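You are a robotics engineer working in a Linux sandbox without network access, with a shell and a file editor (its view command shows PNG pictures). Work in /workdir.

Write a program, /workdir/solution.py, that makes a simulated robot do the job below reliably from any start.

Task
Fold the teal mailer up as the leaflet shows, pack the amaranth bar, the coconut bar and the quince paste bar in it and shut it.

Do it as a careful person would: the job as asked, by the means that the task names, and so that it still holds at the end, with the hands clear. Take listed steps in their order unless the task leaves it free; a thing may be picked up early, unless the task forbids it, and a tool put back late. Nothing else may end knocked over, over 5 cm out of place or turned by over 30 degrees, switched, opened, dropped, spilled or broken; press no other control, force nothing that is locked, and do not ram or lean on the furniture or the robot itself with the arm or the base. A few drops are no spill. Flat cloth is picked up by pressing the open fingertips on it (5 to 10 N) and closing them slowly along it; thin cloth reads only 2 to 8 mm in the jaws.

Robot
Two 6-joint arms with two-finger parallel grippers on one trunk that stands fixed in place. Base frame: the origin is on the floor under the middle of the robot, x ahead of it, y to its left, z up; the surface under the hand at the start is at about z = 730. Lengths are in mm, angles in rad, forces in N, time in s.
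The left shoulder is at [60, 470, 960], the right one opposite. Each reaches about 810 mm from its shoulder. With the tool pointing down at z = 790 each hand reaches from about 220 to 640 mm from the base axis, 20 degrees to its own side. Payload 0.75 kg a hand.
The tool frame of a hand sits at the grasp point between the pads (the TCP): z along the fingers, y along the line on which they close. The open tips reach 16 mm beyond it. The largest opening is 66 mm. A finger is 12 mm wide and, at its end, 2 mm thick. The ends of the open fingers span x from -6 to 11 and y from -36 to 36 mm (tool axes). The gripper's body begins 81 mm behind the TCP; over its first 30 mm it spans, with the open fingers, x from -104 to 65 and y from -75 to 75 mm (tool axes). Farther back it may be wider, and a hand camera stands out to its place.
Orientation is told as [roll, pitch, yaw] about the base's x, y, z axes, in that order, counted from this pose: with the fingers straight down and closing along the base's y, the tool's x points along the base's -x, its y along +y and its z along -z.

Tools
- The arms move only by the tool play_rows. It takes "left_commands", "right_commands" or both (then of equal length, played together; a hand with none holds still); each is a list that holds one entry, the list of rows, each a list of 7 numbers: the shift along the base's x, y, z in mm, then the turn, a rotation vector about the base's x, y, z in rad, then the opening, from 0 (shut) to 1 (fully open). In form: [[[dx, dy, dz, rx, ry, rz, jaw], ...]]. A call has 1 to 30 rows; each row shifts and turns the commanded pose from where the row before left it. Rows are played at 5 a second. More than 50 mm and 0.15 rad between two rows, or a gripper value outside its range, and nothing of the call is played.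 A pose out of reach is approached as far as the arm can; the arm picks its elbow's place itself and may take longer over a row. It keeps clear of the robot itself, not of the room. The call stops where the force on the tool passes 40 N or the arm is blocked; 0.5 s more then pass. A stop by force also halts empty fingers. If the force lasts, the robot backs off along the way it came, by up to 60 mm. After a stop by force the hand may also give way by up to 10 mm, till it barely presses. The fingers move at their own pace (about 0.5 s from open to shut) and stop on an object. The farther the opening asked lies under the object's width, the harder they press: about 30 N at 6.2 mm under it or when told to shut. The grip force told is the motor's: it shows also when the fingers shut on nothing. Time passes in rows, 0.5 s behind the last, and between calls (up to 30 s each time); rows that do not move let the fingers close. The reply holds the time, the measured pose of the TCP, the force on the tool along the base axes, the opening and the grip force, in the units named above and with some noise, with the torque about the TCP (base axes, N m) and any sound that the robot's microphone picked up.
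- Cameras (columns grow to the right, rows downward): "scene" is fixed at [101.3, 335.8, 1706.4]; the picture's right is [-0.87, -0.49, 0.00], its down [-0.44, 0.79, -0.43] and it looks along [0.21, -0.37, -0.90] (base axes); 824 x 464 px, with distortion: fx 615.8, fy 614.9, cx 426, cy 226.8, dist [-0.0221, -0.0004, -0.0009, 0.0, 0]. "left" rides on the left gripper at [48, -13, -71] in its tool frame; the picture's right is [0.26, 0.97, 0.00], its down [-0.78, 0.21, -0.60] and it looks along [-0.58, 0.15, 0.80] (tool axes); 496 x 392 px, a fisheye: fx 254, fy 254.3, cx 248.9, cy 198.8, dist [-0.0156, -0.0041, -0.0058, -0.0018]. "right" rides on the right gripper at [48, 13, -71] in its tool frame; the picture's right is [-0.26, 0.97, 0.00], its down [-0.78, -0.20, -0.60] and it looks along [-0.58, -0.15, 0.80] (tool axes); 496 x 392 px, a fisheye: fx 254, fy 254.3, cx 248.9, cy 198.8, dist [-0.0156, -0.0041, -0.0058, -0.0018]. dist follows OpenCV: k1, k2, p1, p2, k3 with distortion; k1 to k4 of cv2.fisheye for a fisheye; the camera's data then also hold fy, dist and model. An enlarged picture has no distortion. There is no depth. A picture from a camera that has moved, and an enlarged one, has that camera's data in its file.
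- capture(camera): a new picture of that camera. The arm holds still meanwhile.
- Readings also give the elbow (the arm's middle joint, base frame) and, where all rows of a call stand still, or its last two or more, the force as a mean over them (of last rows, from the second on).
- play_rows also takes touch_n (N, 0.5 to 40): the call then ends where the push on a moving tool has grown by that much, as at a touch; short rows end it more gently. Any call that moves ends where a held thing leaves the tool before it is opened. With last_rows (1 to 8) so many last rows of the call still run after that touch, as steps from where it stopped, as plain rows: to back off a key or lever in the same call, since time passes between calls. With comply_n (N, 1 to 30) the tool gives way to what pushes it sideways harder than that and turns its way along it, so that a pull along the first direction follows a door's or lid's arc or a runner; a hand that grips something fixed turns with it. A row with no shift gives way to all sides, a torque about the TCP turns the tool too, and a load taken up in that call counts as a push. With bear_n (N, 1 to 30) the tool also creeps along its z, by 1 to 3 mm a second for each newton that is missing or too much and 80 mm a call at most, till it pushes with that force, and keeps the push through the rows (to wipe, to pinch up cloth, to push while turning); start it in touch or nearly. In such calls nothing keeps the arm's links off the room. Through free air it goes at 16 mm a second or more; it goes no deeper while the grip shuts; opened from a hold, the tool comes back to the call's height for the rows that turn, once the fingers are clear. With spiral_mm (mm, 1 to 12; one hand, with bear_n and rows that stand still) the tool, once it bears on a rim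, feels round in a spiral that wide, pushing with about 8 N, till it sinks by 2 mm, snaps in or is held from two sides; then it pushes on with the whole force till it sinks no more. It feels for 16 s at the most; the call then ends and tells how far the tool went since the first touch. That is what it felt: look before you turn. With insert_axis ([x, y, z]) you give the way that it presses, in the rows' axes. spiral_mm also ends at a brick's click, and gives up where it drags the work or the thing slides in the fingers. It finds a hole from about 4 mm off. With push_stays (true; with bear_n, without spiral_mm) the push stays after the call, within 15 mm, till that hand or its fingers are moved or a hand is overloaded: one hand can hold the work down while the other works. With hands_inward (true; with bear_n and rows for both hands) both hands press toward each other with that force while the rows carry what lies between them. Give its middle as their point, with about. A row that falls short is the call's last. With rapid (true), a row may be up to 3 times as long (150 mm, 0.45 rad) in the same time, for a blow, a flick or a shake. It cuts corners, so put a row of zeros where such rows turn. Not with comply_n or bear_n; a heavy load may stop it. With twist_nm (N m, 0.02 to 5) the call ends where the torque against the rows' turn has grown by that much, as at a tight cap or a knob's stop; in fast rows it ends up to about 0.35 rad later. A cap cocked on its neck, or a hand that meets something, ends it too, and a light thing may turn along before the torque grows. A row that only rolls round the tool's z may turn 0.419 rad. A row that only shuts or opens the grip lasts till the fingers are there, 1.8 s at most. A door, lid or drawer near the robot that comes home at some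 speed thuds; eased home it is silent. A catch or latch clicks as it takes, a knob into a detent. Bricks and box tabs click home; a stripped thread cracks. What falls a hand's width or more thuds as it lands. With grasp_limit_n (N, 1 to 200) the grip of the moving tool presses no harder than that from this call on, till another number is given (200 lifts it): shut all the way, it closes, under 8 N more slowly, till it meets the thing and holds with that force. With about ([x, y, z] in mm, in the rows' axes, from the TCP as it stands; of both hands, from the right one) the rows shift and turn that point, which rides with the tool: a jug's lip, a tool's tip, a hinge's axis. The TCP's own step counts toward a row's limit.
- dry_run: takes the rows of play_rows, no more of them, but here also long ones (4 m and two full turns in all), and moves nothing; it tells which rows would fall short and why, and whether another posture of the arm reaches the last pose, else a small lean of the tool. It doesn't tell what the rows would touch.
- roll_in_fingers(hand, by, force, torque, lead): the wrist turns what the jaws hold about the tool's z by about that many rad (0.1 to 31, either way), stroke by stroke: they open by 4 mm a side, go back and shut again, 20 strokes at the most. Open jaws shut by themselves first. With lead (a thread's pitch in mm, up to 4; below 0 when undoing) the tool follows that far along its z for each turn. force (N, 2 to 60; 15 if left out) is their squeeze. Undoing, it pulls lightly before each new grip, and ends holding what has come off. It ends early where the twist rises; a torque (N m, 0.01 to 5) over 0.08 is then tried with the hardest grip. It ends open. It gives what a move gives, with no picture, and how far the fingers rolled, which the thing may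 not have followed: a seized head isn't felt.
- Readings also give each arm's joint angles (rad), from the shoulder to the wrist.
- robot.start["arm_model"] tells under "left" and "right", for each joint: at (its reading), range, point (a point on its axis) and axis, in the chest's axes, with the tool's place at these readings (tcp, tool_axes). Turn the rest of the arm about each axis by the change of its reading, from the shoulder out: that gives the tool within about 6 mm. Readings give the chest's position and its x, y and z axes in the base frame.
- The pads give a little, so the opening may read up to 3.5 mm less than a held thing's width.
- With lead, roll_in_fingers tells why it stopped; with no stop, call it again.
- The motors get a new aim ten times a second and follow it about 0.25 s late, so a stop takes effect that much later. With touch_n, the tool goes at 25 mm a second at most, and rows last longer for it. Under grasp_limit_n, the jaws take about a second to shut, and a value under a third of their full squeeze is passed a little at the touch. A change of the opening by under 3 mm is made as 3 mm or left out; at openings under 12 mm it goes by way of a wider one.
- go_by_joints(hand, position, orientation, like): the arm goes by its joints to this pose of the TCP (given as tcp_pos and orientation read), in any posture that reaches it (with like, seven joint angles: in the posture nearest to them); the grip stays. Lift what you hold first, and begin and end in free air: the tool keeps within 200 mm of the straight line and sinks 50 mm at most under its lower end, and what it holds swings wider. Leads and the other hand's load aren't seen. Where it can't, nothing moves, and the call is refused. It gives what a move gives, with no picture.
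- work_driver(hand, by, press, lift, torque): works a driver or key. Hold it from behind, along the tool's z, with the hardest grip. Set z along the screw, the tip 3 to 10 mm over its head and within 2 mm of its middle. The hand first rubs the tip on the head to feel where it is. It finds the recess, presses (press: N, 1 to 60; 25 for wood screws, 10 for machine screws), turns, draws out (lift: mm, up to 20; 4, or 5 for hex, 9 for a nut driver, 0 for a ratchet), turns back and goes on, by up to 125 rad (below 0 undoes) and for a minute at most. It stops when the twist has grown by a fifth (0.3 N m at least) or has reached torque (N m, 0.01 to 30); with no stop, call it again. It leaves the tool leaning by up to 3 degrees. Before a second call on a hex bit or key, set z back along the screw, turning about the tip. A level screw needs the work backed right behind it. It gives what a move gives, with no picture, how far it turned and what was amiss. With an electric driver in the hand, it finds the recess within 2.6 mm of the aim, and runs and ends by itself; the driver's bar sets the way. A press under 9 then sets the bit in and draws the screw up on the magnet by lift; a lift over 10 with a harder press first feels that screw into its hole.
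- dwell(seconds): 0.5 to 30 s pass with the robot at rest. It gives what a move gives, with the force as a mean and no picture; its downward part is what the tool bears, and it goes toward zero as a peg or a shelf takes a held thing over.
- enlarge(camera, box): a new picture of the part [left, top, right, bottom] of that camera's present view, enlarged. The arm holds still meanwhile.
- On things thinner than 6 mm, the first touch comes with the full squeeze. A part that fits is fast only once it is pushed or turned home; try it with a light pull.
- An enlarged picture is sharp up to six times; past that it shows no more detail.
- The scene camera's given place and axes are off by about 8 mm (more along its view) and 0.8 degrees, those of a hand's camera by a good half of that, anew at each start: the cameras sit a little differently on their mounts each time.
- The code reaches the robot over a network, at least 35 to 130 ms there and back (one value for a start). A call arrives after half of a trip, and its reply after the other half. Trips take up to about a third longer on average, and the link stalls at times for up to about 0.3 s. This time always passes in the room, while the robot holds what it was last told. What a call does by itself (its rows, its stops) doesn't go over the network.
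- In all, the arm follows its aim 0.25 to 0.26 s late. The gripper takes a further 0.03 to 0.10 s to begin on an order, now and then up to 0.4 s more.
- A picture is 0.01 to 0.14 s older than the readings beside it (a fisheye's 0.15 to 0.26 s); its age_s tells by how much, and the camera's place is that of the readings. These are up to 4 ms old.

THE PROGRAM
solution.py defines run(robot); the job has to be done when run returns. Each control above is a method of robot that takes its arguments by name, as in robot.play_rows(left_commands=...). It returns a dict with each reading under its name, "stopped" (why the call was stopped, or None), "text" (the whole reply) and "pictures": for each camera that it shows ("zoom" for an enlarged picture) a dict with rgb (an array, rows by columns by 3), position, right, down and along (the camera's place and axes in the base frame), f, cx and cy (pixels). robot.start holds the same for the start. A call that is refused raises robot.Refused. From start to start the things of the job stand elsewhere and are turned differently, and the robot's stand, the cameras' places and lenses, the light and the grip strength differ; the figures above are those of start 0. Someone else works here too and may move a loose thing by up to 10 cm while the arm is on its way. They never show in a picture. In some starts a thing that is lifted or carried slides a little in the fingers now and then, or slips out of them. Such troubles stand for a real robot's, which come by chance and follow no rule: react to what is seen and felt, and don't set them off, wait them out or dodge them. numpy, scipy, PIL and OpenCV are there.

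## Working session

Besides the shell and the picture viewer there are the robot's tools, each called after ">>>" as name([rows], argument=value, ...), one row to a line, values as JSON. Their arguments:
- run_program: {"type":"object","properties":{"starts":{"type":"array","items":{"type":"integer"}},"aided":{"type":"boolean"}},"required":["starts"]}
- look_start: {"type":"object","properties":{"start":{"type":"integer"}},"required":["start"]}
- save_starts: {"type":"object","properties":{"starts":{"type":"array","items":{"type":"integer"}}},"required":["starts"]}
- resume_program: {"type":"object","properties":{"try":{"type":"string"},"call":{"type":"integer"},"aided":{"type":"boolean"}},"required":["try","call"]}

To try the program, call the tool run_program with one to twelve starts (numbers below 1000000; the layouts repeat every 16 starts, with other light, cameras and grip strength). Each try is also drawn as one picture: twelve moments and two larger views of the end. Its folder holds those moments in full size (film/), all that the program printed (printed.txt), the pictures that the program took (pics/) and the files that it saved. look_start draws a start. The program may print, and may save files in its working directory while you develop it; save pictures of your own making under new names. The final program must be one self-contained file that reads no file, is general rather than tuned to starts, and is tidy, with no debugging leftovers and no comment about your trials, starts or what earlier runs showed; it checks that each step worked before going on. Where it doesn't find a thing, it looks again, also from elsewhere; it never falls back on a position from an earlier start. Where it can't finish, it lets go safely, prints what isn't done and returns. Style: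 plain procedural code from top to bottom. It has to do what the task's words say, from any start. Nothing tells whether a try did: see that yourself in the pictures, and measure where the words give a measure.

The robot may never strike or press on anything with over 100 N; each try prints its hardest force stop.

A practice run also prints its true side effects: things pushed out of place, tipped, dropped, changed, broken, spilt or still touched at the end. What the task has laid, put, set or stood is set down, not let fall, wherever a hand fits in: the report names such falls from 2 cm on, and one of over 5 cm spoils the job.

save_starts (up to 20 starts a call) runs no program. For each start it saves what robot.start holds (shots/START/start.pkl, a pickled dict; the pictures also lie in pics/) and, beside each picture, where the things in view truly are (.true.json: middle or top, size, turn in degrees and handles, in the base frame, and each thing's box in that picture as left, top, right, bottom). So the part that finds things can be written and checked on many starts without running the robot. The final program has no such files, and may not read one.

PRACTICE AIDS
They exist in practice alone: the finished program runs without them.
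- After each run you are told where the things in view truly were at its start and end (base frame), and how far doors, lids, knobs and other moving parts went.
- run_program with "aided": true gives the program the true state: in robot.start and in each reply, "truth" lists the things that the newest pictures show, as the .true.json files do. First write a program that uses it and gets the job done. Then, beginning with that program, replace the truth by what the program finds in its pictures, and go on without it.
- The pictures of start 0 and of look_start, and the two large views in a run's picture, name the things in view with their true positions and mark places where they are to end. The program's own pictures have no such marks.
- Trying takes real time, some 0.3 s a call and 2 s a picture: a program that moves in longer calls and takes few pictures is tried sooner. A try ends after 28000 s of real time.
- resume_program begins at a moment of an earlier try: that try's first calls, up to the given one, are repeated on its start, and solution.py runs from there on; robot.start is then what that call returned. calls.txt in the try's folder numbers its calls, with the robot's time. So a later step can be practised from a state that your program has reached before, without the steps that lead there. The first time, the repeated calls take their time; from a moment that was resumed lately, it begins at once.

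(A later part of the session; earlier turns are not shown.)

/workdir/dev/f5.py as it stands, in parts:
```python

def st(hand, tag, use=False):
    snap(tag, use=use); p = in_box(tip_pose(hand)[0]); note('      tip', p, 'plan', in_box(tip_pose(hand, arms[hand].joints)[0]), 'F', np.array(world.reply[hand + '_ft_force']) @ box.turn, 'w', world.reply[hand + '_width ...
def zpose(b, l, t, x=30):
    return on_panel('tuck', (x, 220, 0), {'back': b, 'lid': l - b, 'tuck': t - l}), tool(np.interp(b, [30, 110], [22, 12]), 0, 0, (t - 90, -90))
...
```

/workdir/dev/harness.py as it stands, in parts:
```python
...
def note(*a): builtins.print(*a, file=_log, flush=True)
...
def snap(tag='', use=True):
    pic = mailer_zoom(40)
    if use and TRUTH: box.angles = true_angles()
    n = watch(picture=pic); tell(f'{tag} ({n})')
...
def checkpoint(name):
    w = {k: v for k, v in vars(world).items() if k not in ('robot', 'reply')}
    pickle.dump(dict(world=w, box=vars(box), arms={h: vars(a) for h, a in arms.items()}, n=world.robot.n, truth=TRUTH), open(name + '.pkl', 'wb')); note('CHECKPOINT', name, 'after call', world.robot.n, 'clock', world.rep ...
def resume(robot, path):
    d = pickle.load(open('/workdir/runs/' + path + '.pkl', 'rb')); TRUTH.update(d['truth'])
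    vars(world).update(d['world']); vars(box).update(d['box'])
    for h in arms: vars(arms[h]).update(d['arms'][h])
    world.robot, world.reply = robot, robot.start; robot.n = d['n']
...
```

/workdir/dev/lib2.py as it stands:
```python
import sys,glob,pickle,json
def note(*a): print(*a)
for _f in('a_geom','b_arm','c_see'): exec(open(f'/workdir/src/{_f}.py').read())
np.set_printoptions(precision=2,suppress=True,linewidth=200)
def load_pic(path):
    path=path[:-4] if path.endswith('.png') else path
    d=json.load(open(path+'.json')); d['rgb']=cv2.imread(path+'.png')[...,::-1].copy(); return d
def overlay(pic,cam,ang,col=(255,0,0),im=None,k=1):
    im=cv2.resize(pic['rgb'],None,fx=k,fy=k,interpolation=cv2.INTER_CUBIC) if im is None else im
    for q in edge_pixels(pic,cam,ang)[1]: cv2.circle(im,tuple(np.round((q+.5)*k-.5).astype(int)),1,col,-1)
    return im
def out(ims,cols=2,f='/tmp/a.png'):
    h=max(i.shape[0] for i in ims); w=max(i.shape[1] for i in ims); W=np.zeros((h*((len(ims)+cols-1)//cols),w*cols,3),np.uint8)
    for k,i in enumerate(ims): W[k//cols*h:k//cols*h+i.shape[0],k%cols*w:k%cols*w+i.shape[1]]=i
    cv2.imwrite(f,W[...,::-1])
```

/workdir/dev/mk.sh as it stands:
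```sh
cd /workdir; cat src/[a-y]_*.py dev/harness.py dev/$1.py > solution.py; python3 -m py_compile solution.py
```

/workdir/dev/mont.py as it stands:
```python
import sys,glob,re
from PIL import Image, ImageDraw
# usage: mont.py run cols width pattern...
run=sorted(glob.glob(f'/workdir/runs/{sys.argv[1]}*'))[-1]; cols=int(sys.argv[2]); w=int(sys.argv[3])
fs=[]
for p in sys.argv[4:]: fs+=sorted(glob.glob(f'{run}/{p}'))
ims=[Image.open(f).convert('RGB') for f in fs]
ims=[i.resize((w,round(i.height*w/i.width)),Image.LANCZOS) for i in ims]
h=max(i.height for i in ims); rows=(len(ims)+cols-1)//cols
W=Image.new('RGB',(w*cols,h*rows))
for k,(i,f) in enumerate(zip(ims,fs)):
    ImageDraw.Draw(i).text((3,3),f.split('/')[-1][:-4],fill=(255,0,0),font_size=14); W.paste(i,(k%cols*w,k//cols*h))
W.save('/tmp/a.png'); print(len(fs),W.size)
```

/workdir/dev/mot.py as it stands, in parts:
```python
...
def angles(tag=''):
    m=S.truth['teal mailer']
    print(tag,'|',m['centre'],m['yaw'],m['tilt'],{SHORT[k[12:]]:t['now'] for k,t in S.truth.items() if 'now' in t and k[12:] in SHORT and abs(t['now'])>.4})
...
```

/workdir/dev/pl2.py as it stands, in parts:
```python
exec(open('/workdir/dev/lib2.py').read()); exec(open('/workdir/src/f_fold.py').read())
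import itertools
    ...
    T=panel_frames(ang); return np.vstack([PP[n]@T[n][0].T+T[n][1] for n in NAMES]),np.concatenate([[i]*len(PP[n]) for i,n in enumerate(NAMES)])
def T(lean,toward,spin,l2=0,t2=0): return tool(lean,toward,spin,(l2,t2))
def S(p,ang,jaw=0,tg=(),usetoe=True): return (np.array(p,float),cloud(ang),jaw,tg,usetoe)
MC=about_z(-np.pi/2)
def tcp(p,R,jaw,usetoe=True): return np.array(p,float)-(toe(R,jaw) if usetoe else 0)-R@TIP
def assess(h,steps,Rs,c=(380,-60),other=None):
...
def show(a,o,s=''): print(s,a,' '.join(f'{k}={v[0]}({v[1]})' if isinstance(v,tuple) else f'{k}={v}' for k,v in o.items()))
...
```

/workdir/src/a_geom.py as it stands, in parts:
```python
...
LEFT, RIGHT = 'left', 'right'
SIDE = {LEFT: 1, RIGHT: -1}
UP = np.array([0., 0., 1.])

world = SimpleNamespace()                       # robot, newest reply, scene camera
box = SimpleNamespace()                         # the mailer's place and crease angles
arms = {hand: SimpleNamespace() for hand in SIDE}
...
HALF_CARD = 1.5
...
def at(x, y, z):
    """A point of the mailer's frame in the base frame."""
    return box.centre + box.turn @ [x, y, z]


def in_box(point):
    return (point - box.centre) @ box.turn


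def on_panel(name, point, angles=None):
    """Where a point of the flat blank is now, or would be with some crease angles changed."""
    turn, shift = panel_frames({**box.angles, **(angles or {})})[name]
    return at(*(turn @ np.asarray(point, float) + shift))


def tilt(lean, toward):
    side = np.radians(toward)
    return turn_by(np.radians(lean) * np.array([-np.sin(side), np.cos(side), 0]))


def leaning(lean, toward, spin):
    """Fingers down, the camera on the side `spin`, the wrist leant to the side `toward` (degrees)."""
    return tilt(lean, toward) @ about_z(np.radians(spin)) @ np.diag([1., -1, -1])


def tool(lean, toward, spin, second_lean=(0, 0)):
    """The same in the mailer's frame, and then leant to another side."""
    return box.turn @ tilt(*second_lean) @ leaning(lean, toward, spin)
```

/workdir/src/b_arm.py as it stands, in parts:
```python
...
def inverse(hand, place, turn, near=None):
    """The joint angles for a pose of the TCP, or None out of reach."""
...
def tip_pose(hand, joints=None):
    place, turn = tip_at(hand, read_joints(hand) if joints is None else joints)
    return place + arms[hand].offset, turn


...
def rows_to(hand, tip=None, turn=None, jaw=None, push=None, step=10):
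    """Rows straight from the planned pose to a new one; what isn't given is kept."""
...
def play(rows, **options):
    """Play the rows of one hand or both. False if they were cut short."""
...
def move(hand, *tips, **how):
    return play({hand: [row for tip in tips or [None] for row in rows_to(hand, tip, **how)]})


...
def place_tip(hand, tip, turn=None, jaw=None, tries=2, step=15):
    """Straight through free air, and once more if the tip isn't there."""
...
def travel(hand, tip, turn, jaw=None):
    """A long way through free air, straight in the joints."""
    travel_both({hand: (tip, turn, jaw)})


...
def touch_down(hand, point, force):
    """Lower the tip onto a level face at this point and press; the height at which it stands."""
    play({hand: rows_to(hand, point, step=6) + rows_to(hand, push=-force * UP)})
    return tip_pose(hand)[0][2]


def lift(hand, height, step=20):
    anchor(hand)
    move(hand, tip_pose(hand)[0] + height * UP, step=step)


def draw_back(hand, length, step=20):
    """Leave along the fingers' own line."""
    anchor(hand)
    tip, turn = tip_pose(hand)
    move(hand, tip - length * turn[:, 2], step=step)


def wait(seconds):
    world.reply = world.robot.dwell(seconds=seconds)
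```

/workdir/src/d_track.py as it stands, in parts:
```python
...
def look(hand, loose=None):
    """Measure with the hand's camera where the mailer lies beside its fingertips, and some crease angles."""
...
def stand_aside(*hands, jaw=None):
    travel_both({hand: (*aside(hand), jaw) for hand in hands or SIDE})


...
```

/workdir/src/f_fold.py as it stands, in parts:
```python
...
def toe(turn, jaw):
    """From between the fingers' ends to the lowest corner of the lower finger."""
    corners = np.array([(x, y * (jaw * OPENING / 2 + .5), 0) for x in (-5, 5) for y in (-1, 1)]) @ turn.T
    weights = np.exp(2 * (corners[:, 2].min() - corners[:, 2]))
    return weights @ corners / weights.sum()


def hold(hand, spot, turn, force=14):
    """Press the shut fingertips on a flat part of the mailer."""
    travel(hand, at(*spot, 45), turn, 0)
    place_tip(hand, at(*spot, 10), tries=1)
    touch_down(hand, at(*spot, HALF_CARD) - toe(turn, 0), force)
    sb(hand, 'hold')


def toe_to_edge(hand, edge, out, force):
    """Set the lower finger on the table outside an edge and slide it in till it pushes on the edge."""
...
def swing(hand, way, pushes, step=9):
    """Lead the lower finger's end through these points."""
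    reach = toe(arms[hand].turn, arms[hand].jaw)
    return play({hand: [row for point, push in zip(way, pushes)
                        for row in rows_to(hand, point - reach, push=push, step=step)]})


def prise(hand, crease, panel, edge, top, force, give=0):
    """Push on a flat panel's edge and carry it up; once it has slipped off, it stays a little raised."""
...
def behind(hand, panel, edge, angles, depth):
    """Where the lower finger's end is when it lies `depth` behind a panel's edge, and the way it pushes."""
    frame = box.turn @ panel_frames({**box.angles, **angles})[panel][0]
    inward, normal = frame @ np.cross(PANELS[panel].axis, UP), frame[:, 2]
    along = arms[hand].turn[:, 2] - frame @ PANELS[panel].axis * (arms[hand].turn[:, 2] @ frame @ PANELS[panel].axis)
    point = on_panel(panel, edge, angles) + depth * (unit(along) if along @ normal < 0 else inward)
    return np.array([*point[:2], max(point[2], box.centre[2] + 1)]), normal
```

```bash
cd /workdir; cat > dev/p7.py <<'EOF'
exec(open('/workdir/dev/pl2.py').read())
base={'tuck':104,'back':86,'lid':1,'front':88}
base.update({f'{h} {n} ear':85 for h in SIDE for n in('front','back')})
C=(385,55); y0=-15; tg=('right inner','right top','right outer')
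def ang(o,r): return {**base,'right outer':o,'right top':min(r/2+max(0,r-20)/2,95),'right inner':r-min(r/2+max(0,r-20)/2,95)}
def inn(o,r,s=44): return on_panel('right inner',(149.2+s,y0,-2.5),ang(o,r))
for hp,hh in(((-45,-12,1.5),(20,210,0)),((-45,-12,1.5),(20,210,180)),((-40,-12,1.5),(14,240,90)),((-50,-12,1.5),(22,200,-20)),((-50,-12,1.5),(22,200,20))):
  H=(LEFT,hp,T(*hh),0); show(('hold',hp,hh),assess(LEFT,[S(hp,ang(o,r),0,('floor',)) for o,r in((0,0),(90,90))],H[2],c=C))
  for l2 in(10,):
    R=T(14,0,90,l2,-90)
    W=[(0,0),(30,16),(60,16),(90,16),(90,45),(90,70)]
    show('   stroke2',assess(RIGHT,[S(inn(o,r),ang(o,r),.6,tg) for o,r in W],R,other=H,c=C))
    W=[(50,30,14),(90,35,14),(90,60,14),(90,90,12),(90,115,8),(90,140,3)]
    Rs=[T(l,0,90,l2,-90) for o,r,l in W]
    show('   stroke3',assess(RIGHT,[S(inn(o,r,40)+R[:,1]*33*np.sign(R[0,1]),ang(o,r),1,tg,False) for (o,r,l),R in zip(W,Rs)],Rs,other=H,c=C))
    show('   pinch',assess(RIGHT,[S((80,y0,25),ang(90,180),.15,tg+('right front ear','right back ear'),False)],T(0,0,90,l2,-90),other=H,c=C))
EOF
time python3 dev/p7.py
```

```text
 ('hold', (-45, -12, 1.5), (20, 210, 0)) body=9(rail/left wing@0) fing=-7(left front ear@1) floor=68 plat=97 q5=0.35 q2=0.62 q6=2.2 q4=0.2 hand=99 deep=0 ymin=90 ymax=137
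    stroke2 body=18(cube/tuck@5) fing=5(tuck@5) floor=67 plat=49 q5=0.38 q2=0.77 q6=2.4 q4=0.1 hand=3 deep=-3 ymin=-177 ymax=-94
    stroke3 body=17(cube/tuck@4) fing=10(tuck@3) floor=108 plat=48 q5=0.59 q2=0.78 q6=2.4 q4=0.2 hand=24 deep=-4 ymin=-68 ymax=17
    pinch body=14(cube/tuck@0) fing=11(front@0) floor=110 plat=48 q5=0.96 q2=0.82 q6=2.0 q4=0.2 hand=16 deep=0 ymin=-37 ymax=-13
 ('hold', (-45, -12, 1.5), (20, 210, 180)) body=9(rail/left wing@0) fing=-6(left front ear@0) floor=63 plat=97 q5=0.36 q2=0.62 q6=0.9 q4=0.2 hand=99 deep=0 ymin=89 ymax=137
    stroke2 body=18(cube/tuck@5) fing=5(tuck@5) floor=67 plat=49 q5=0.38 q2=0.77 q6=2.4 q4=0.1 hand=-20 deep=-3 ymin=-177 ymax=-94
    stroke3 body=17(cube/tuck@4) fing=10(tuck@3) floor=108 plat=48 q5=0.59 q2=0.78 q6=2.4 q4=0.2 hand=-19 deep=-4 ymin=-68 ymax=17
    pinch body=14(cube/tuck@0) fing=11(front@0) floor=110 plat=48 q5=0.96 q2=0.82 q6=2.0 q4=0.2 hand=-7 deep=0 ymin=-37 ymax=-13
 ('hold', (-40, -12, 1.5), (14, 240, 90)) body=18(motor/tuck@0) fing=3(front@0) floor=76 plat=48 q5=0.55 q2=0.66 q6=2.1 q4=0.2 hand=99 deep=0 ymin=81 ymax=120
    stroke2 body=18(cube/tuck@5) fing=5(tuck@5) floor=67 plat=49 q5=0.38 q2=0.77 q6=2.4 q4=0.1 hand=-8 deep=-3 ymin=-177 ymax=-94
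    stroke3 body=17(cube/tuck@4) fing=10(tuck@3) floor=108 plat=48 q5=0.59 q2=0.78 q6=2.4 q4=0.2 hand=-2 deep=-4 ymin=-68 ymax=17
    pinch body=14(cube/tuck@0) fing=11(front@0) floor=110 plat=48 q5=0.96 q2=0.82 q6=2.0 q4=0.2 hand=-8 deep=0 ymin=-37 ymax=-13
 ('hold', (-50, -12, 1.5), (22, 200, -20)) body=4(rail/left wing@0) fing=-11(left front ear@1) floor=62 plat=99 q5=0.35 q2=0.61 q6=1.6 q4=0.5 hand=99 deep=0 ymin=96 ymax=152
    stroke2 body=18(cube/tuck@5) fing=5(tuck@5) floor=67 plat=49 q5=0.38 q2=0.77 q6=2.4 q4=0.1 hand=10 deep=-3 ymin=-177 ymax=-94
    stroke3 body=17(cube/tuck@4) fing=10(tuck@3) floor=108 plat=48 q5=0.59 q2=0.78 q6=2.4 q4=0.2 hand=30 deep=-4 ymin=-68 ymax=17
    pinch body=14(cube/tuck@0) fing=11(front@0) floor=110 plat=48 q5=0.96 q2=0.82 q6=2.0 q4=0.2 hand=22 deep=0 ymin=-37 ymax=-13
 ('hold', (-50, -12, 1.5), (22, 200, 20)) body=2(rail/left wing@0) fing=-8(left front ear@0) floor=63 plat=100 q5=0.35 q2=0.61 q6=2.3 q4=0.5 hand=99 deep=0 ymin=96 ymax=141
    stroke2 body=18(cube/tuck@5) fing=5(tuck@5) floor=67 plat=49 q5=0.38 q2=0.77 q6=2.4 q4=0.1 hand=19 deep=-3 ymin=-177 ymax=-94
    stroke3 body=17(cube/tuck@4) fing=10(tuck@3) floor=108 plat=48 q5=0.59 q2=0.78 q6=2.4 q4=0.2 hand=40 deep=-4 ymin=-68 ymax=17
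    pinch body=14(cube/tuck@0) fing=11(front@0) floor=110 plat=48 q5=0.96 q2=0.82 q6=2.0 q4=0.2 hand=32 deep=0 ymin=-37 ymax=-13
real	0m0.867s
user	0m0.976s
sys	0m0.077s
```

```bash
cd /workdir; python3 - <<'EOF'
s=open('src/a_geom.py').read()
a=s.index('def tool(')
s=s[:a]+'''def tool(hand, lean, toward, spin, second_lean=(0, 0)):
    """The same in the mailer's frame, and then leant to another side: told for the right hand, mirrored for the left."""
    turn = tilt(*second_lean) @ leaning(lean, toward, spin)
    return box.turn @ (turn if hand == RIGHT else np.diag([-1, 1, 1]) @ turn @ np.diag([1, -1, 1]))


def own(hand, x, y, z=0.):
    """A point told for the right hand's half of the mailer, in this hand's half."""
    return np.array([-SIDE[hand] * x, y, z], float)
'''
s=s.replace("SIDE = {LEFT: 1, RIGHT: -1}\n","SIDE = {LEFT: 1, RIGHT: -1}\nOTHER = {LEFT: RIGHT, RIGHT: LEFT}\n")
open('src/a_geom.py','w').write(s)
s=open('dev/pl2.py').read()
s=s.replace("return tool(lean,toward,spin,(l2,t2))","return tool(RIGHT,lean,toward,spin,(l2,t2))"); open('dev/pl2.py','w').write(s)
s=open('src/f_fold.py').read()
s=s.replace('''    travel(hand, at(*spot, 45), turn, 0)
    place_tip(hand, at(*spot, 10), tries=1)
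    touch_down(hand, at(*spot, HALF_CARD) - toe(turn, 0), force)''','''    point = at(*own(hand, *spot, HALF_CARD))
    travel(hand, point - 95 * turn[:, 2], turn, 0)
    place_tip(hand, point - 9 * turn[:, 2], tries=1)
    touch_down(hand, point - toe(turn, 0), force)''')
open('src/f_fold.py','w').write(s)
s=open('dev/harness.py').read()
s+='''def st(hand, tag, use=False):
    snap(tag, use=use); p = in_box(tip_pose(hand)[0] + toe(arms[hand].turn, arms[hand].jaw)); note('      toe', p, 'tip', in_box(tip_pose(hand)[0]), 'plan', in_box(tip_pose(hand, arms[hand].joints)[0]), 'F', np.array(world.reply[hand + '_ft_force']) @ box.turn, 'w', world.reply[hand + '_width'])
'''
open('dev/harness.py','w').write(s)
EOF
cat > dev/f6.py <<'EOF'

def ear_point(hand, name, e, gap=6, r=38, z=30):
    return on_panel(name, own(hand, 79.9 + r, (51.5 + z) * (1 if 'back' in name else -1), -gap), {name: e})
def ears(hand):
    name = hand + ' back ear'; turn = tool(hand, 40, -5, -45)
    p = ear_point(hand, name, 0, 14)
    travel(hand, p - 70 * turn[:, 2], turn, 0); look(hand)
    place_tip(hand, ear_point(hand, name, 0, 14), tries=1)
    move(hand, *[ear_point(hand, name, e) for e in range(0, 96, 19)], step=9); st(hand, 'ear 1')
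    move(hand, *[ear_point(hand, name, e, 10) for e in (70, 45, 30)], step=12); draw_back(hand, 70); st(hand, 'ear 1 off', True)
    e0 = box.angles[name]; turn = tool(hand, 40, -82, -90)
    p = ear_point(hand, name, e0, 22)
    travel(hand, p + 75 * UP - 30 * turn[:, 2], tool(hand, 20, -60, -75), 0)
    travel(hand, p + 45 * UP - 10 * turn[:, 2], turn, 0); look(hand)
    place_tip(hand, ear_point(hand, name, e0, 22), tries=1); st(hand, 'ear 2 ready')
    move(hand, *[ear_point(hand, name, e, g) for e, g in ((70, 10), (95, 6), (115, 5), (135, 5), (150, 5))], step=9); st(hand, 'ear 2')
    wait(8)
    move(hand, *[ear_point(hand, name, e, 8) for e in (125, 100, 75)], step=12); draw_back(hand, 60); st(hand, 'ear 2 off', True)
    name = hand + ' front ear'; turn = tool(hand, 20, -80, -90)
    p = ear_point(hand, name, 0, 14)
    travel(hand, p - 70 * turn[:, 2], turn, 0); look(hand)
    place_tip(hand, ear_point(hand, name, 0, 14), tries=1)
    move(hand, *[ear_point(hand, name, e) for e in range(0, 151, 25)], step=9); st(hand, 'front ear')
    wait(8)
    move(hand, *[ear_point(hand, name, e, 8) for e in (125, 100, 75)], step=12); draw_back(hand, 60); st(hand, 'front ear off', True)
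    stand_aside(hand)
def body(robot):
    resume(robot, '028_start15/c4')
    hold(LEFT, (25, 35), tool(LEFT, 28, 15, -150), 20)
    turn = tool(RIGHT, 8, 0, 0, (14, -90)); o = toe(turn, 1); edge = np.array([42, -110.1, -1.5])
    travel(RIGHT, at(42, -120, 45) - o, turn, 1); look(RIGHT)
    prise(RIGHT, 'front', 'front', edge, 42, 14); st(RIGHT, 'prised', True); look(RIGHT)
    out = -box.turn[:, 1]
    toe_to_edge(RIGHT, on_panel('front', edge), out, 4)
    rows = []
    for a in (*np.arange(10, 131, 10), 138):
        turn = tool(RIGHT, 8, 0, 0, (np.interp(a, [60, 140], [14, 20]), -90))
        p, n = behind(RIGHT, 'front', edge, {'front': a}, 12)
        rows += rows_to(RIGHT, p - toe(turn, 1), turn, push=4 * n, step=9)
    play({RIGHT: rows}); st(RIGHT, 'front')
    wait(30); st(RIGHT, 'dwelt')
    W = [behind(RIGHT, 'front', edge + (0, 0, -2), {'front': a}, 10) for a in np.arange(130, 69, -15)]
    swing(RIGHT, [w[0] for w in W], [0 * w[1] for w in W], 14); lift(RIGHT, 60); lift(LEFT, 90); st(RIGHT, 'front done', True)
    hold(LEFT, (125, -10), tool(LEFT, 40, 0, 0), 20)
    checkpoint('c5')
    turn = tool(RIGHT, 28, 0, 180, (10, 90)); o = toe(turn, 1); edge = np.array([5, 211.4, -1.5])
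    a0 = box.angles['back']; l0 = box.angles['lid']; out = box.turn[:, 1]
    p0 = behind(RIGHT, 'lid', edge, {}, 18)[0]
    travel(RIGHT, at(120, -40, 200), tool(RIGHT, 15, 0, 90), 1)
    travel(RIGHT, p0 + 8 * out + 90 * UP - o, turn, 1); look(RIGHT)
    p0 = behind(RIGHT, 'lid', edge, {}, 18)[0]
    place_tip(RIGHT, p0 + 8 * out - o, tries=1); st(RIGHT, 'ready')
    for A in (np.arange(a0, 50, 8), np.arange(58, 91, 8), np.arange(98, 139, 8)):
        W = [behind(RIGHT, 'lid', edge, {'back': a, 'lid': l0 + min(10, (a - a0) / 3)}, np.interp(a, [25, 70], [16, 26])) for a in A]
        swing(RIGHT, [w[0] for w in W], [1.5 * w[1] for w in W], 14); st(RIGHT, 'back')
    wait(27); st(RIGHT, 'dwelt')
    W = [behind(RIGHT, 'lid', edge + (0, 0, -2), {'back': a}, 20) for a in np.arange(135, 74, -12)]
    swing(RIGHT, [w[0] for w in W], [0 * w[1] for w in W], 20); lift(RIGHT, 60); st(RIGHT, 'back done', True)
    stand_aside(RIGHT)
    checkpoint('c6')
    ears(RIGHT)
    checkpoint('c7')
EOF
sh dev/mk.sh f6
```

```text
(no output)
```

>>> resume_program(try="028_start15", call=112, aided=true)

```text
start 15: the program ran to its end; ended at 250 s after 29 calls; force stops 0; side effects: gift box left side is still touched; picture: runs/030_start15/film.png
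truly, at the start (base frame, mm): teal mailer middle [295.0, -44.0, 731.0], turned -120.0 degrees; amaranth bar middle [446.0, 205.0, 738.0], turned -85.0 degrees; teal mailer inside top [299.0, -46.0, 733.0], turned -120.0 degrees; coconut bar middle [249.0, 225.0, 738.0], turned -98.0 degrees; quince paste bar middle [563.0, 185.0, 738.0], turned 134.0 degrees; teal mailer front wall middle [225.0, -5.0, 731.0], turned to 0.0 degrees (shut 90.0, open 0.0); teal mailer back wall middle [366.0, -85.0, 731.0], turned to -0.0 degrees (shut 90.0, open 0.0); teal mailer left outer wall middle [351.0, 54.0, 731.0], turned to -0.0 degrees (shut 90.0, open 0.0); teal mailer left inner wall middle [383.0, 110.0, 731.0], turned to -0.0 degrees (shut 90.0, open 0.0); teal mailer left front ear middle [277.0, 84.0, 731.0], turned to -0.0 degrees (shut 90.0, open 0.0); teal mailer right outer wall middle [239.0, -143.0, 731.0], turned to -0.0 degrees (shut 90.0, open 0.0); teal mailer left back ear middle [415.0, 5.0, 731.0], turned to 0.0 degrees (shut 90.0, open 0.0); teal mailer right front ear middle [175.0, -94.0, 731.0], turned to -0.0 degrees (shut 90.0, open 0.0); teal mailer left wall top middle [368.0, 82.0, 731.0], turned to -0.0 degrees (shut 90.0, open 0.0); teal mailer right back ear middle [314.0, -173.0, 731.0], turned to 0.0 degrees (shut 90.0, open 0.0); teal mailer right wall top middle [223.0, -171.0, 731.0], turned to -0.0 degrees (shut 90.0, open 0.0)
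truly, at the end (base frame, mm): teal mailer middle [377.0, -54.0, 732.0], turned -90.0 degrees; amaranth bar middle [446.0, 205.0, 738.0], turned -85.0 degrees; teal mailer inside top [381.0, -54.0, 733.0], turned -90.0 degrees; coconut bar middle [249.0, 225.0, 738.0], turned -98.0 degrees; quince paste bar middle [563.0, 185.0, 738.0], turned 134.0 degrees; teal mailer left outer wall middle [376.0, 59.0, 731.0], turned to -0.0 degrees (shut 90.0, open 0.0); teal mailer left wall top middle [376.0, 92.0, 731.0], turned to 0.4 degrees (shut 90.0, open 0.0); teal mailer left front ear middle [320.0, 48.0, 759.0], turned to -0.7 degrees (shut 90.0, open 0.0); teal mailer left inner wall middle [375.0, 124.0, 732.0], turned to 0.0 degrees (shut 90.0, open 0.0); teal mailer left back ear middle [453.0, 49.0, 743.0], turned to 0.1 degrees (shut 90.0, open 0.0); teal mailer front wall middle [321.0, -55.0, 760.0], turned to 82.2 degrees (shut 90.0, open 0.0); teal mailer back wall middle [455.0, -54.0, 744.0], turned to 25.0 degrees (shut 90.0, open 0.0); teal mailer left lid wing middle [527.0, 40.0, 777.0], turned to 0.1 degrees (shut 90.0, open 0.0); teal mailer right front ear middle [322.0, -157.0, 759.0], turned to -0.7 degrees (shut 90.0, open 0.0); teal mailer lid middle [527.0, -53.0, 777.0], turned to -0.4 degrees (shut 90.0, open 0.0); teal mailer right outer wall middle [378.0, -167.0, 732.0], turned to 0.0 degrees (shut 90.0, open 0.0)
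truly, parts that move: teal mailer front wall turns from 90 (shut) to 0 (open) degrees: 0 at the start, 0 to 138.2 on the way, 82.2 at the end; teal mailer back wall turns from 90 (shut) to 0 (open) degrees: -0 at the start, -0 to 25 on the way, 25 at the end; teal mailer left outer wall turns from 90 (shut) to 0 (open) degrees: -0 at the start, -0 to -0 on the way, -0 at the end; teal mailer left inner wall turns from 90 (shut) to 0 (open) degrees: -0 at the start, -0 to -0 on the way, 0 at the end; teal mailer left front ear turns from 90 (shut) to 0 (open) degrees: -0 at the start, -7.1 to -0 on the way, -0.7 at the end; teal mailer right outer wall turns from 90 (shut) to 0 (open) degrees: -0 at the start, -0 to 0.1 on the way, 0 at the end; teal mailer left back ear turns from 90 (shut) to 0 (open) degrees: 0 at the start, 0 to 0.1 on the way, 0.1 at the end; teal mailer right front ear turns from 90 (shut) to 0 (open) degrees: -0 at the start, -7.1 to -0 on the way, -0.7 at the end
```

```bash
cd /workdir; cat runs/030_start15/log.txt | cut -c1-250; python3 dev/mont.py 030 4 400 'pics/*zoom*.png'
```

```text
   hold l tip [-22.7  33.1   2.8] plan [-21.2  32.7   3.8] F [12.1 12.6 21. ] w 0.0
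look right 131 [0.8 0.3 0.7] moved [-0.4 -0.1  0.2] offset [ 0.4  0.1 -0. ]
[124 t=190] prised (212) | est [380.3 -59.5] -90.4 back=25 tuck=103 front=4 | true [380.0, -58.0] -90.0 0 back=25 tuck=103 front=4
      toe [  40.1 -119.5   39.2] tip [ 36.6 -87.   47.9] plan [ 37.2 -86.4  46.8] F [-4.2  2.7 -2.3] w 65.9
look right 142 [0.7 0.2 0.7] moved [ 0.4 -0.4 -0.1] offset [ 0.4  0.1 -0.1]
[131 t=200] front (158) | est [380.1 -59.3] -90.3 back=25 tuck=103 front=4 | true [380.0, -58.0] -90.0 0 back=25 tuck=103 front=135
      toe [ 39.6 -17.8  34.6] tip [35.4 13.5 46.5] plan [37.7 13.9 44.2] F [ 1.4 -5.2  5.8] w 65.9
[133 t=231] dwelt (155) | est [380.  -59.2] -90.1 back=25 tuck=103 front=4 | true [380.0, -57.0] -90.0 0 RFear=-7 back=25 tuck=103 front=138 LFear=-7
      toe [ 39.5 -15.8  32.6] tip [35.4 15.5 44.5] plan [37.8 14.  44.2] F [-1.2 -3.1  5.2] w 65.9
[137 t=236] front done (134) | est [376.9 -56.2] -90.0 back=25 tuck=103 front=82 | true [377.0, -54.0] -90.0 0 back=25 tuck=103 front=82
      toe [ 43.4 -68.4 107.6] tip [ 39.4 -37.  119.5] plan [ 41.3 -36.9 117.5] F [-1.   0.2 -3.3] w 65.9
   hold l tip [-123.   -10.7    2.8] plan [-121.2  -10.     4.7] F [ 4.2  4.1 26.1] w 0.0
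CHECKPOINT c5 after call 140 clock 246.1
Traceback (most recent call last):
  File "solution.py", line 957, in run
    try: body(Spy(robot))
         ~~~~^^^^^^^^^^^^
  File "solution.py", line 1014, in body
    travel(RIGHT, p0 + 8 * out + 90 * UP - o, turn, 1); look(RIGHT)
    ~~~~~~^^^^^^^^^^^^^^^^^^^^^^^^^^^^^^^^^^^^^^^^^^^^
  File "solution.py", line 367, in travel
    travel_both({hand: (tip, turn, jaw)})
    ~~~~~~~~~~~^^^^^^^^^^^^^^^^^^^^^^^^^^
  File "solution.py", line 371, in travel_both
    play({hand: rows_by_joints(hand, *goal) for hand, goal in goals.items()})
                ~~~~~~~~~~~~~~^^^^^^^^^^^^^
  File "solution.py", line 358, in rows_by_joints
    start, goal = arm.joints, joints_for(hand, tip, turn)
                              ~~~~~~~~~~^^^^^^^^^^^^^^^^^
  File "solution.py", line 232, in joints_for
    raise GiveUp(f'a place is out of the {hand} arm\'s reach')
<run_path>.GiveUp: a place is out of the right arm's reach

5 (1600, 446)
```

```bash
cd /workdir; cat > dev/p8.py <<'EOF'
exec(open('/workdir/dev/pl2.py').read())
base={'tuck':104,'front':88}
C=(382,-55); hp=(-125,-10,1.5); H=(LEFT,hp,T(40,180,180),0)
A=(22,40,60,90,115,140)
for x in(10,25):
 for l0,l1 in((38,20),(38,30),(44,20)):
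  for sp in(0,180):
    Rs=[T(np.interp(a,[40,110],[l0,l1]),0,sp,8,90) for a in A]; st=[]
    for a,R in zip(A,Rs):
        arms[RIGHT].turn=R; ang={**base,'back':a,'lid':8}
        st.append(S(behind(RIGHT,'lid',np.array([x,211.4,-1.5]),ang,20)[0],ang,1,('lid','tuck')))
    show((x,l0,l1,sp),assess(RIGHT,st,Rs,other=H,c=C))
    print('      q3',[round(inverse(RIGHT,MC@tcp(s[0]+(0,8,z),R,1)+(*C,731),MC@R)[2],2) for s,R,z in((st[0],Rs[0],0),(st[0],Rs[0],60),(st[1],Rs[1],0))])
EOF
time python3 dev/p8.py
```

```text
 (10, 38, 20, 0) body=19(rail/tuck@0) fing=23(front@5) floor=90 plat=54 q5=0.77 q2=1.06 q6=1.3 q4=0.7 hand=70 deep=0 ymin=999 ymax=-999
      q3 [np.float64(0.74), np.float64(0.7), np.float64(0.98)]
 (10, 38, 20, 180) body=19(rail/tuck@0) fing=21(right wing@0) floor=71 plat=54 q5=0.76 q2=1.05 q6=2.2 q4=0.7 hand=86 deep=0 ymin=999 ymax=-999
      q3 [np.float64(0.78), np.float64(0.75), np.float64(1.01)]
 (10, 38, 30, 0) body=19(rail/tuck@0) fing=23(front@5) floor=90 plat=53 q5=0.63 q2=1.06 q6=1.3 q4=0.8 hand=96 deep=0 ymin=999 ymax=-999
      q3 [np.float64(0.74), np.float64(0.7), np.float64(0.98)]
 (10, 38, 30, 180) body=19(rail/tuck@0) fing=21(right wing@0) floor=71 plat=53 q5=0.63 q2=1.05 q6=2.0 q4=0.8 hand=99 deep=0 ymin=999 ymax=-999
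      q3 [np.float64(0.78), np.float64(0.75), np.float64(1.01)]
 (10, 44, 20, 0) body=18(rail/tuck@0) fing=20(right wing@0) floor=80 plat=54 q5=0.77 q2=1.04 q6=1.4 q4=0.9 hand=70 deep=0 ymin=999 ymax=-999
      q3 [np.float64(0.85), np.float64(0.84), np.float64(1.08)]
 (10, 44, 20, 180) body=18(rail/tuck@0) fing=16(right wing@0) floor=55 plat=54 q5=0.76 q2=1.03 q6=2.2 q4=0.9 hand=86 deep=0 ymin=999 ymax=-999
      q3 [np.float64(0.88), np.float64(0.87), np.float64(1.1)]
 (25, 38, 20, 0) body=28(rail/tuck@0) fing=19(right wing@0) floor=90 plat=54 q5=0.76 q2=1.02 q6=1.3 q4=0.7 hand=81 deep=0 ymin=999 ymax=-999
      q3 [np.float64(0.82), np.float64(0.79), np.float64(1.04)]
 (25, 38, 20, 180) body=28(rail/tuck@0) fing=14(right wing@0) floor=71 plat=54 q5=0.75 q2=1.02 q6=2.2 q4=0.7 hand=99 deep=0 ymin=999 ymax=-999
      q3 [np.float64(0.86), np.float64(0.83), np.float64(1.07)]
 (25, 38, 30, 0) body=28(rail/tuck@0) fing=19(right wing@0) floor=90 plat=53 q5=0.63 q2=1.02 q6=1.3 q4=0.8 hand=99 deep=0 ymin=999 ymax=-999
      q3 [np.float64(0.82), np.float64(0.79), np.float64(1.04)]
 (25, 38, 30, 180) body=28(rail/tuck@0) fing=14(right wing@0) floor=71 plat=53 q5=0.62 q2=1.02 q6=1.9 q4=0.8 hand=99 deep=0 ymin=999 ymax=-999
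      q3 [np.float64(0.86), np.float64(0.83), np.float64(1.07)]
 (25, 44, 20, 0) body=21(cube/right wing@0) fing=15(right wing@0) floor=80 plat=54 q5=0.76 q2=1.01 q6=1.5 q4=0.9 hand=81 deep=0 ymin=999 ymax=-999
      q3 [np.float64(0.92), np.float64(0.9), np.float64(1.13)]
 (25, 44, 20, 180) body=28(rail/tuck@0) fing=10(right wing@1) floor=55 plat=54 q5=0.75 q2=1.0 q6=2.2 q4=0.9 hand=99 deep=0 ymin=999 ymax=-999
      q3 [np.float64(0.94), np.float64(0.93), np.float64(1.15)]
real	0m1.064s
user	0m0.983s
sys	0m0.154s
```

```bash
cd /workdir; python3 - <<'EOF'
s=open('dev/f6.py').read()
a=s.index("    resume(robot, '028"); b=s.index("    turn = tool(RIGHT, 28, 0, 180")
s=s[:a]+"    resume(robot, '030_start15/c5')\n"+s[b:]
s=s.replace("turn = tool(RIGHT, 28, 0, 180, (10, 90)); o = toe(turn, 1); edge = np.array([5,","turn = tool(RIGHT, 38, 0, 0, (8, 90)); o = toe(turn, 1); edge = np.array([15,")
s=s.replace("    travel(RIGHT, at(120, -40, 200), tool(RIGHT, 15, 0, 90), 1)\n","    travel(RIGHT, at(110, 60, 190), turn, 1)\n").replace("p0 + 8 * out + 90 * UP - o","p0 + 8 * out - 85 * turn[:, 2] - o")
s=s.replace("wait(27)","wait(30); wait(8)")
open('dev/f6.py','w').write(s)
EOF
sh dev/mk.sh f6
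```

```text
(no output)
```

>>> resume_program(try="030_start15", call=140, aided=true)

```text
start 15: the program ran to its end; ended at 367 s after 47 calls; force stops 0; side effects: gift box left side is still touched; picture: runs/031_start15/film.png
truly, at the start (base frame, mm): teal mailer middle [295.0, -44.0, 731.0], turned -120.0 degrees; amaranth bar middle [446.0, 205.0, 738.0], turned -85.0 degrees; teal mailer inside top [299.0, -46.0, 733.0], turned -120.0 degrees; coconut bar middle [249.0, 225.0, 738.0], turned -98.0 degrees; quince paste bar middle [563.0, 185.0, 738.0], turned 134.0 degrees; teal mailer front wall middle [225.0, -5.0, 731.0], turned to 0.0 degrees (shut 90.0, open 0.0); teal mailer back wall middle [366.0, -85.0, 731.0], turned to -0.0 degrees (shut 90.0, open 0.0); teal mailer left outer wall middle [351.0, 54.0, 731.0], turned to -0.0 degrees (shut 90.0, open 0.0); teal mailer left inner wall middle [383.0, 110.0, 731.0], turned to -0.0 degrees (shut 90.0, open 0.0); teal mailer left front ear middle [277.0, 84.0, 731.0], turned to -0.0 degrees (shut 90.0, open 0.0); teal mailer right outer wall middle [239.0, -143.0, 731.0], turned to -0.0 degrees (shut 90.0, open 0.0); teal mailer left back ear middle [415.0, 5.0, 731.0], turned to 0.0 degrees (shut 90.0, open 0.0); teal mailer right front ear middle [175.0, -94.0, 731.0], turned to -0.0 degrees (shut 90.0, open 0.0); teal mailer left wall top middle [368.0, 82.0, 731.0], turned to -0.0 degrees (shut 90.0, open 0.0); teal mailer right back ear middle [314.0, -173.0, 731.0], turned to 0.0 degrees (shut 90.0, open 0.0); teal mailer right wall top middle [223.0, -171.0, 731.0], turned to -0.0 degrees (shut 90.0, open 0.0)
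truly, at the end (base frame, mm): teal mailer middle [398.0, -46.0, 732.0], turned -81.0 degrees; amaranth bar middle [446.0, 205.0, 738.0], turned -85.0 degrees; teal mailer inside top [402.0, -46.0, 733.0], turned -81.0 degrees; coconut bar middle [249.0, 225.0, 738.0], turned -98.0 degrees; quince paste bar middle [563.0, 185.0, 738.0], turned 134.0 degrees; teal mailer left outer wall middle [380.0, 65.0, 731.0], turned to 0.0 degrees (shut 90.0, open 0.0); teal mailer left wall top middle [375.0, 98.0, 732.0], turned to 0.9 degrees (shut 90.0, open 0.0); teal mailer left front ear middle [327.0, 46.0, 759.0], turned to -1.0 degrees (shut 90.0, open 0.0); teal mailer left inner wall middle [370.0, 129.0, 732.0], turned to 0.0 degrees (shut 90.0, open 0.0); teal mailer left back ear middle [443.0, 65.0, 758.0], turned to -1.0 degrees (shut 90.0, open 0.0); teal mailer left lid wing middle [471.0, 60.0, 834.0], turned to 0.1 degrees (shut 90.0, open 0.0); teal mailer front wall middle [343.0, -55.0, 760.0], turned to 82.3 degrees (shut 90.0, open 0.0); teal mailer back wall middle [459.0, -36.0, 759.0], turned to 69.3 degrees (shut 90.0, open 0.0); teal mailer lid middle [486.0, -32.0, 834.0], turned to 0.9 degrees (shut 90.0, open 0.0); teal mailer tuck flap middle [477.0, -33.0, 883.0], turned to 103.5 degrees (shut 90.0, open 0.0); teal mailer right back ear middle [451.0, -122.0, 766.0], turned to 82.1 degrees (shut 90.0, open 0.0)
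truly, parts that move: teal mailer front wall turns from 90 (shut) to 0 (open) degrees: 0 at the start, 0 to 138.2 on the way, 82.3 at the end; teal mailer back wall turns from 90 (shut) to 0 (open) degrees: -0 at the start, -0 to 91.8 on the way, 69.3 at the end; teal mailer left outer wall turns from 90 (shut) to 0 (open) degrees: -0 at the start, -0 to 2.4 on the way, 0 at the end; teal mailer left inner wall turns from 90 (shut) to 0 (open) degrees: -0 at the start, -0 to -0 on the way, 0 at the end; teal mailer left front ear turns from 90 (shut) to 0 (open) degrees: -0 at the start, -7.1 to -0 on the way, -1 at the end; teal mailer right outer wall turns from 90 (shut) to 0 (open) degrees: -0 at the start, -0.6 to 0.1 on the way, -0.2 at the end; teal mailer left back ear turns from 90 (shut) to 0 (open) degrees: 0 at the start, -6.7 to 0.1 on the way, -1 at the end; teal mailer right front ear turns from 90 (shut) to 0 (open) degrees: -0 at the start, -7.1 to 15.7 on the way, 15.6 at the end
```

```bash
cd /workdir; cat runs/031_start15/log.txt | cut -c1-250; python3 dev/mont.py 031 4 400 'pics/*zoom*.png'
```

```text
look right 136 [1.  0.2 0.7] moved [-1.5  0.7  0.5] offset [ 0.4  0.1 -0.1]
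[145 t=253] ready (176) | est [376.9 -56.1] -90.0 back=25 tuck=103 front=82 | true [377.0, -54.0] -90.0 0 front=82 back=25 tuck=103
      toe [ 15.7 201.4  48.8] tip [ 11.7 168.7  56.5] plan [ 11.7 168.7  56.5] F [ 3.9 -6.2  1.5] w 65.9
[147 t=255] back (69) | est [377.1 -55.9] -90.0 back=25 tuck=103 front=82 | true [377.0, -54.0] -90.0 0 front=82 back=51 tuck=103 lid=4
      toe [ 14.1 143.8 107.5] tip [ 10.2 111.1 115.2] plan [ 11.2 111.1 114.5] F [-3.6  6.7 -1.3] w 65.9
[149 t=258] back (48) | est [381.3 -56. ] -90.0 back=25 tuck=103 front=82 | true [377.0, -54.0] -90.0 0 front=82 back=92 tuck=103 lid=8
      toe [ 15.2  35.2 133.7] tip [ 11.2   2.5 141.4] plan [ 11.1   3.6 140.8] F [-2.8  5.7 -1.4] w 65.9
[151 t=261] back (48) | est [377.1 -55.7] -90.1 back=25 tuck=103 front=82 | true [377.0, -54.0] -90.0 0 LBear=-2 front=82 back=92 tuck=103 lid=11
      toe [ 15.5 -50.4  80.5] tip [ 11.7 -83.1  88.2] plan [ 11.4 -83.4  88.6] F [-0.7  1.6  4.1] w 65.9
[154 t=301] dwelt (47) | est [376.9 -55.6] -90.0 back=25 tuck=103 front=82 | true [376.0, -54.0] -90.0 0 LBear=-7 front=82 back=92 tuck=103 lid=11
      toe [ 16.2 -53.7  75.8] tip [ 12.3 -86.5  83.5] plan [ 11.5 -83.1  88.6] F [-0.6  1.   1.8] w 65.9
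[157 t=305] back done (128) | est [376.6 -55.6] -90.0 front=82 back=77 tuck=104 | true [376.0, -54.0] -90.0 0 front=82 back=77 tuck=104
      toe [ 16.   95.1 190.1] tip [ 12.1  62.3 197.8] plan [ 11.8  61.9 199.4] F [ 0.1  0.7 -3.1] w 65.9
CHECKPOINT c6 after call 158 clock 308.7
look right 201 [0.5 0.3 0.4] moved [-0.7  0.9 -0.3] offset [0.4 0.1 0.4]
[163 t=317] ear 1 (28) | est [379.4 -56.2] -90.6 front=82 back=77 tuck=104 | true [376.0, -54.0] -90.0 2 Louter=2 front=82 back=77 RBear=89 tuck=104
      toe [86.6 14.7 34.3] tip [83.8 18.  36.8] plan [82.7 17.3 37.7] F [ 4.  -2.5  1.1] w 0.0
[166 t=320] ear 1 off (77) | est [376.2 -55.6] -90.1 front=82 back=77 RBear=44 tuck=104 | true [376.0, -54.0] -90.0 0 front=82 back=77 RBear=44 tuck=104
      toe [165.3  41.5  82.5] tip [162.6  44.8  85. ] plan [163.4  45.   85. ] F [-1.   4.  -2.1] w 0.0
look right 65 [0.3 0.8 0.4] moved [ 0.9  2.  -0.7] offset [0.4 0.1 0. ]
[171 t=329] ear 2 ready (41) | est [374.2 -55.5] -90.4 front=82 back=77 RBear=44 tuck=104 | true [376.0, -54.0] -89.0 0 front=82 back=77 RBear=40 tuck=104
      toe [121.5  47.   32.8] tip [121.6  50.8  36. ] plan [121.6  50.8  36. ] F [ 8.4 -5.1  9.8] w 0.0
[173 t=333] ear 2 (57) | est [381.2 -55.8] -91.0 front=82 back=77 RBear=44 tuck=104 | true [376.0, -54.0] -89.0 0 front=82 back=70 RBear=138 tuck=104
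      toe [50.2 23.  28.1] tip [50.2 26.8 31.3] plan [49.  28.8 34.4] F [ 4.  -2.3  2.8] w 0.0
[177 t=345] ear 2 off (156) | est [377. -55.] -89.9 front=82 back=69 RBear=82 tuck=104 | true [376.0, -53.0] -89.0 0 front=82 back=69 RBear=82 tuck=104
      toe [101.2 -16.1  80.8] tip [101.4 -12.2  84. ] plan [102.3 -12.2  83.7] F [-3.   2.1 -1.7] w 0.0
look right 174 [1.  0.5 0.6] moved [ 1.  -0.4 -0.3] offset [ 0.4  0.1 -0.7]
[182 t=352] front ear (29) | est [383.9 -52.6] -91.1 front=82 back=69 RBear=82 tuck=104 | true [398.0, -46.0] -81.0 0 front=89 RFear=16 back=69 RBear=82 tuck=104
      toe [ 55.1 -40.2  29.3] tip [ 55.1 -35.5  31. ] plan [ 52.4 -36.8  33. ] F [ 3.2 -2.5  2. ] w 0.0
[186 t=364] front ear off (80) | est [396.5 -47.4] -82.2 front=82 RFear=16 back=69 RBear=82 tuck=104 | true [398.0, -46.0] -81.0 0 front=82 RFear=16 back=69 RBear=82 tuck=104
      toe [ 95.5 -73.5  89.3] tip [ 96.1 -68.8  91. ] plan [ 96.4 -69.5  91.3] F [-2.2  3.4 -2.9] w 0.0
CHECKPOINT c7 after call 187 clock 366.6
13 (1600, 892)
```

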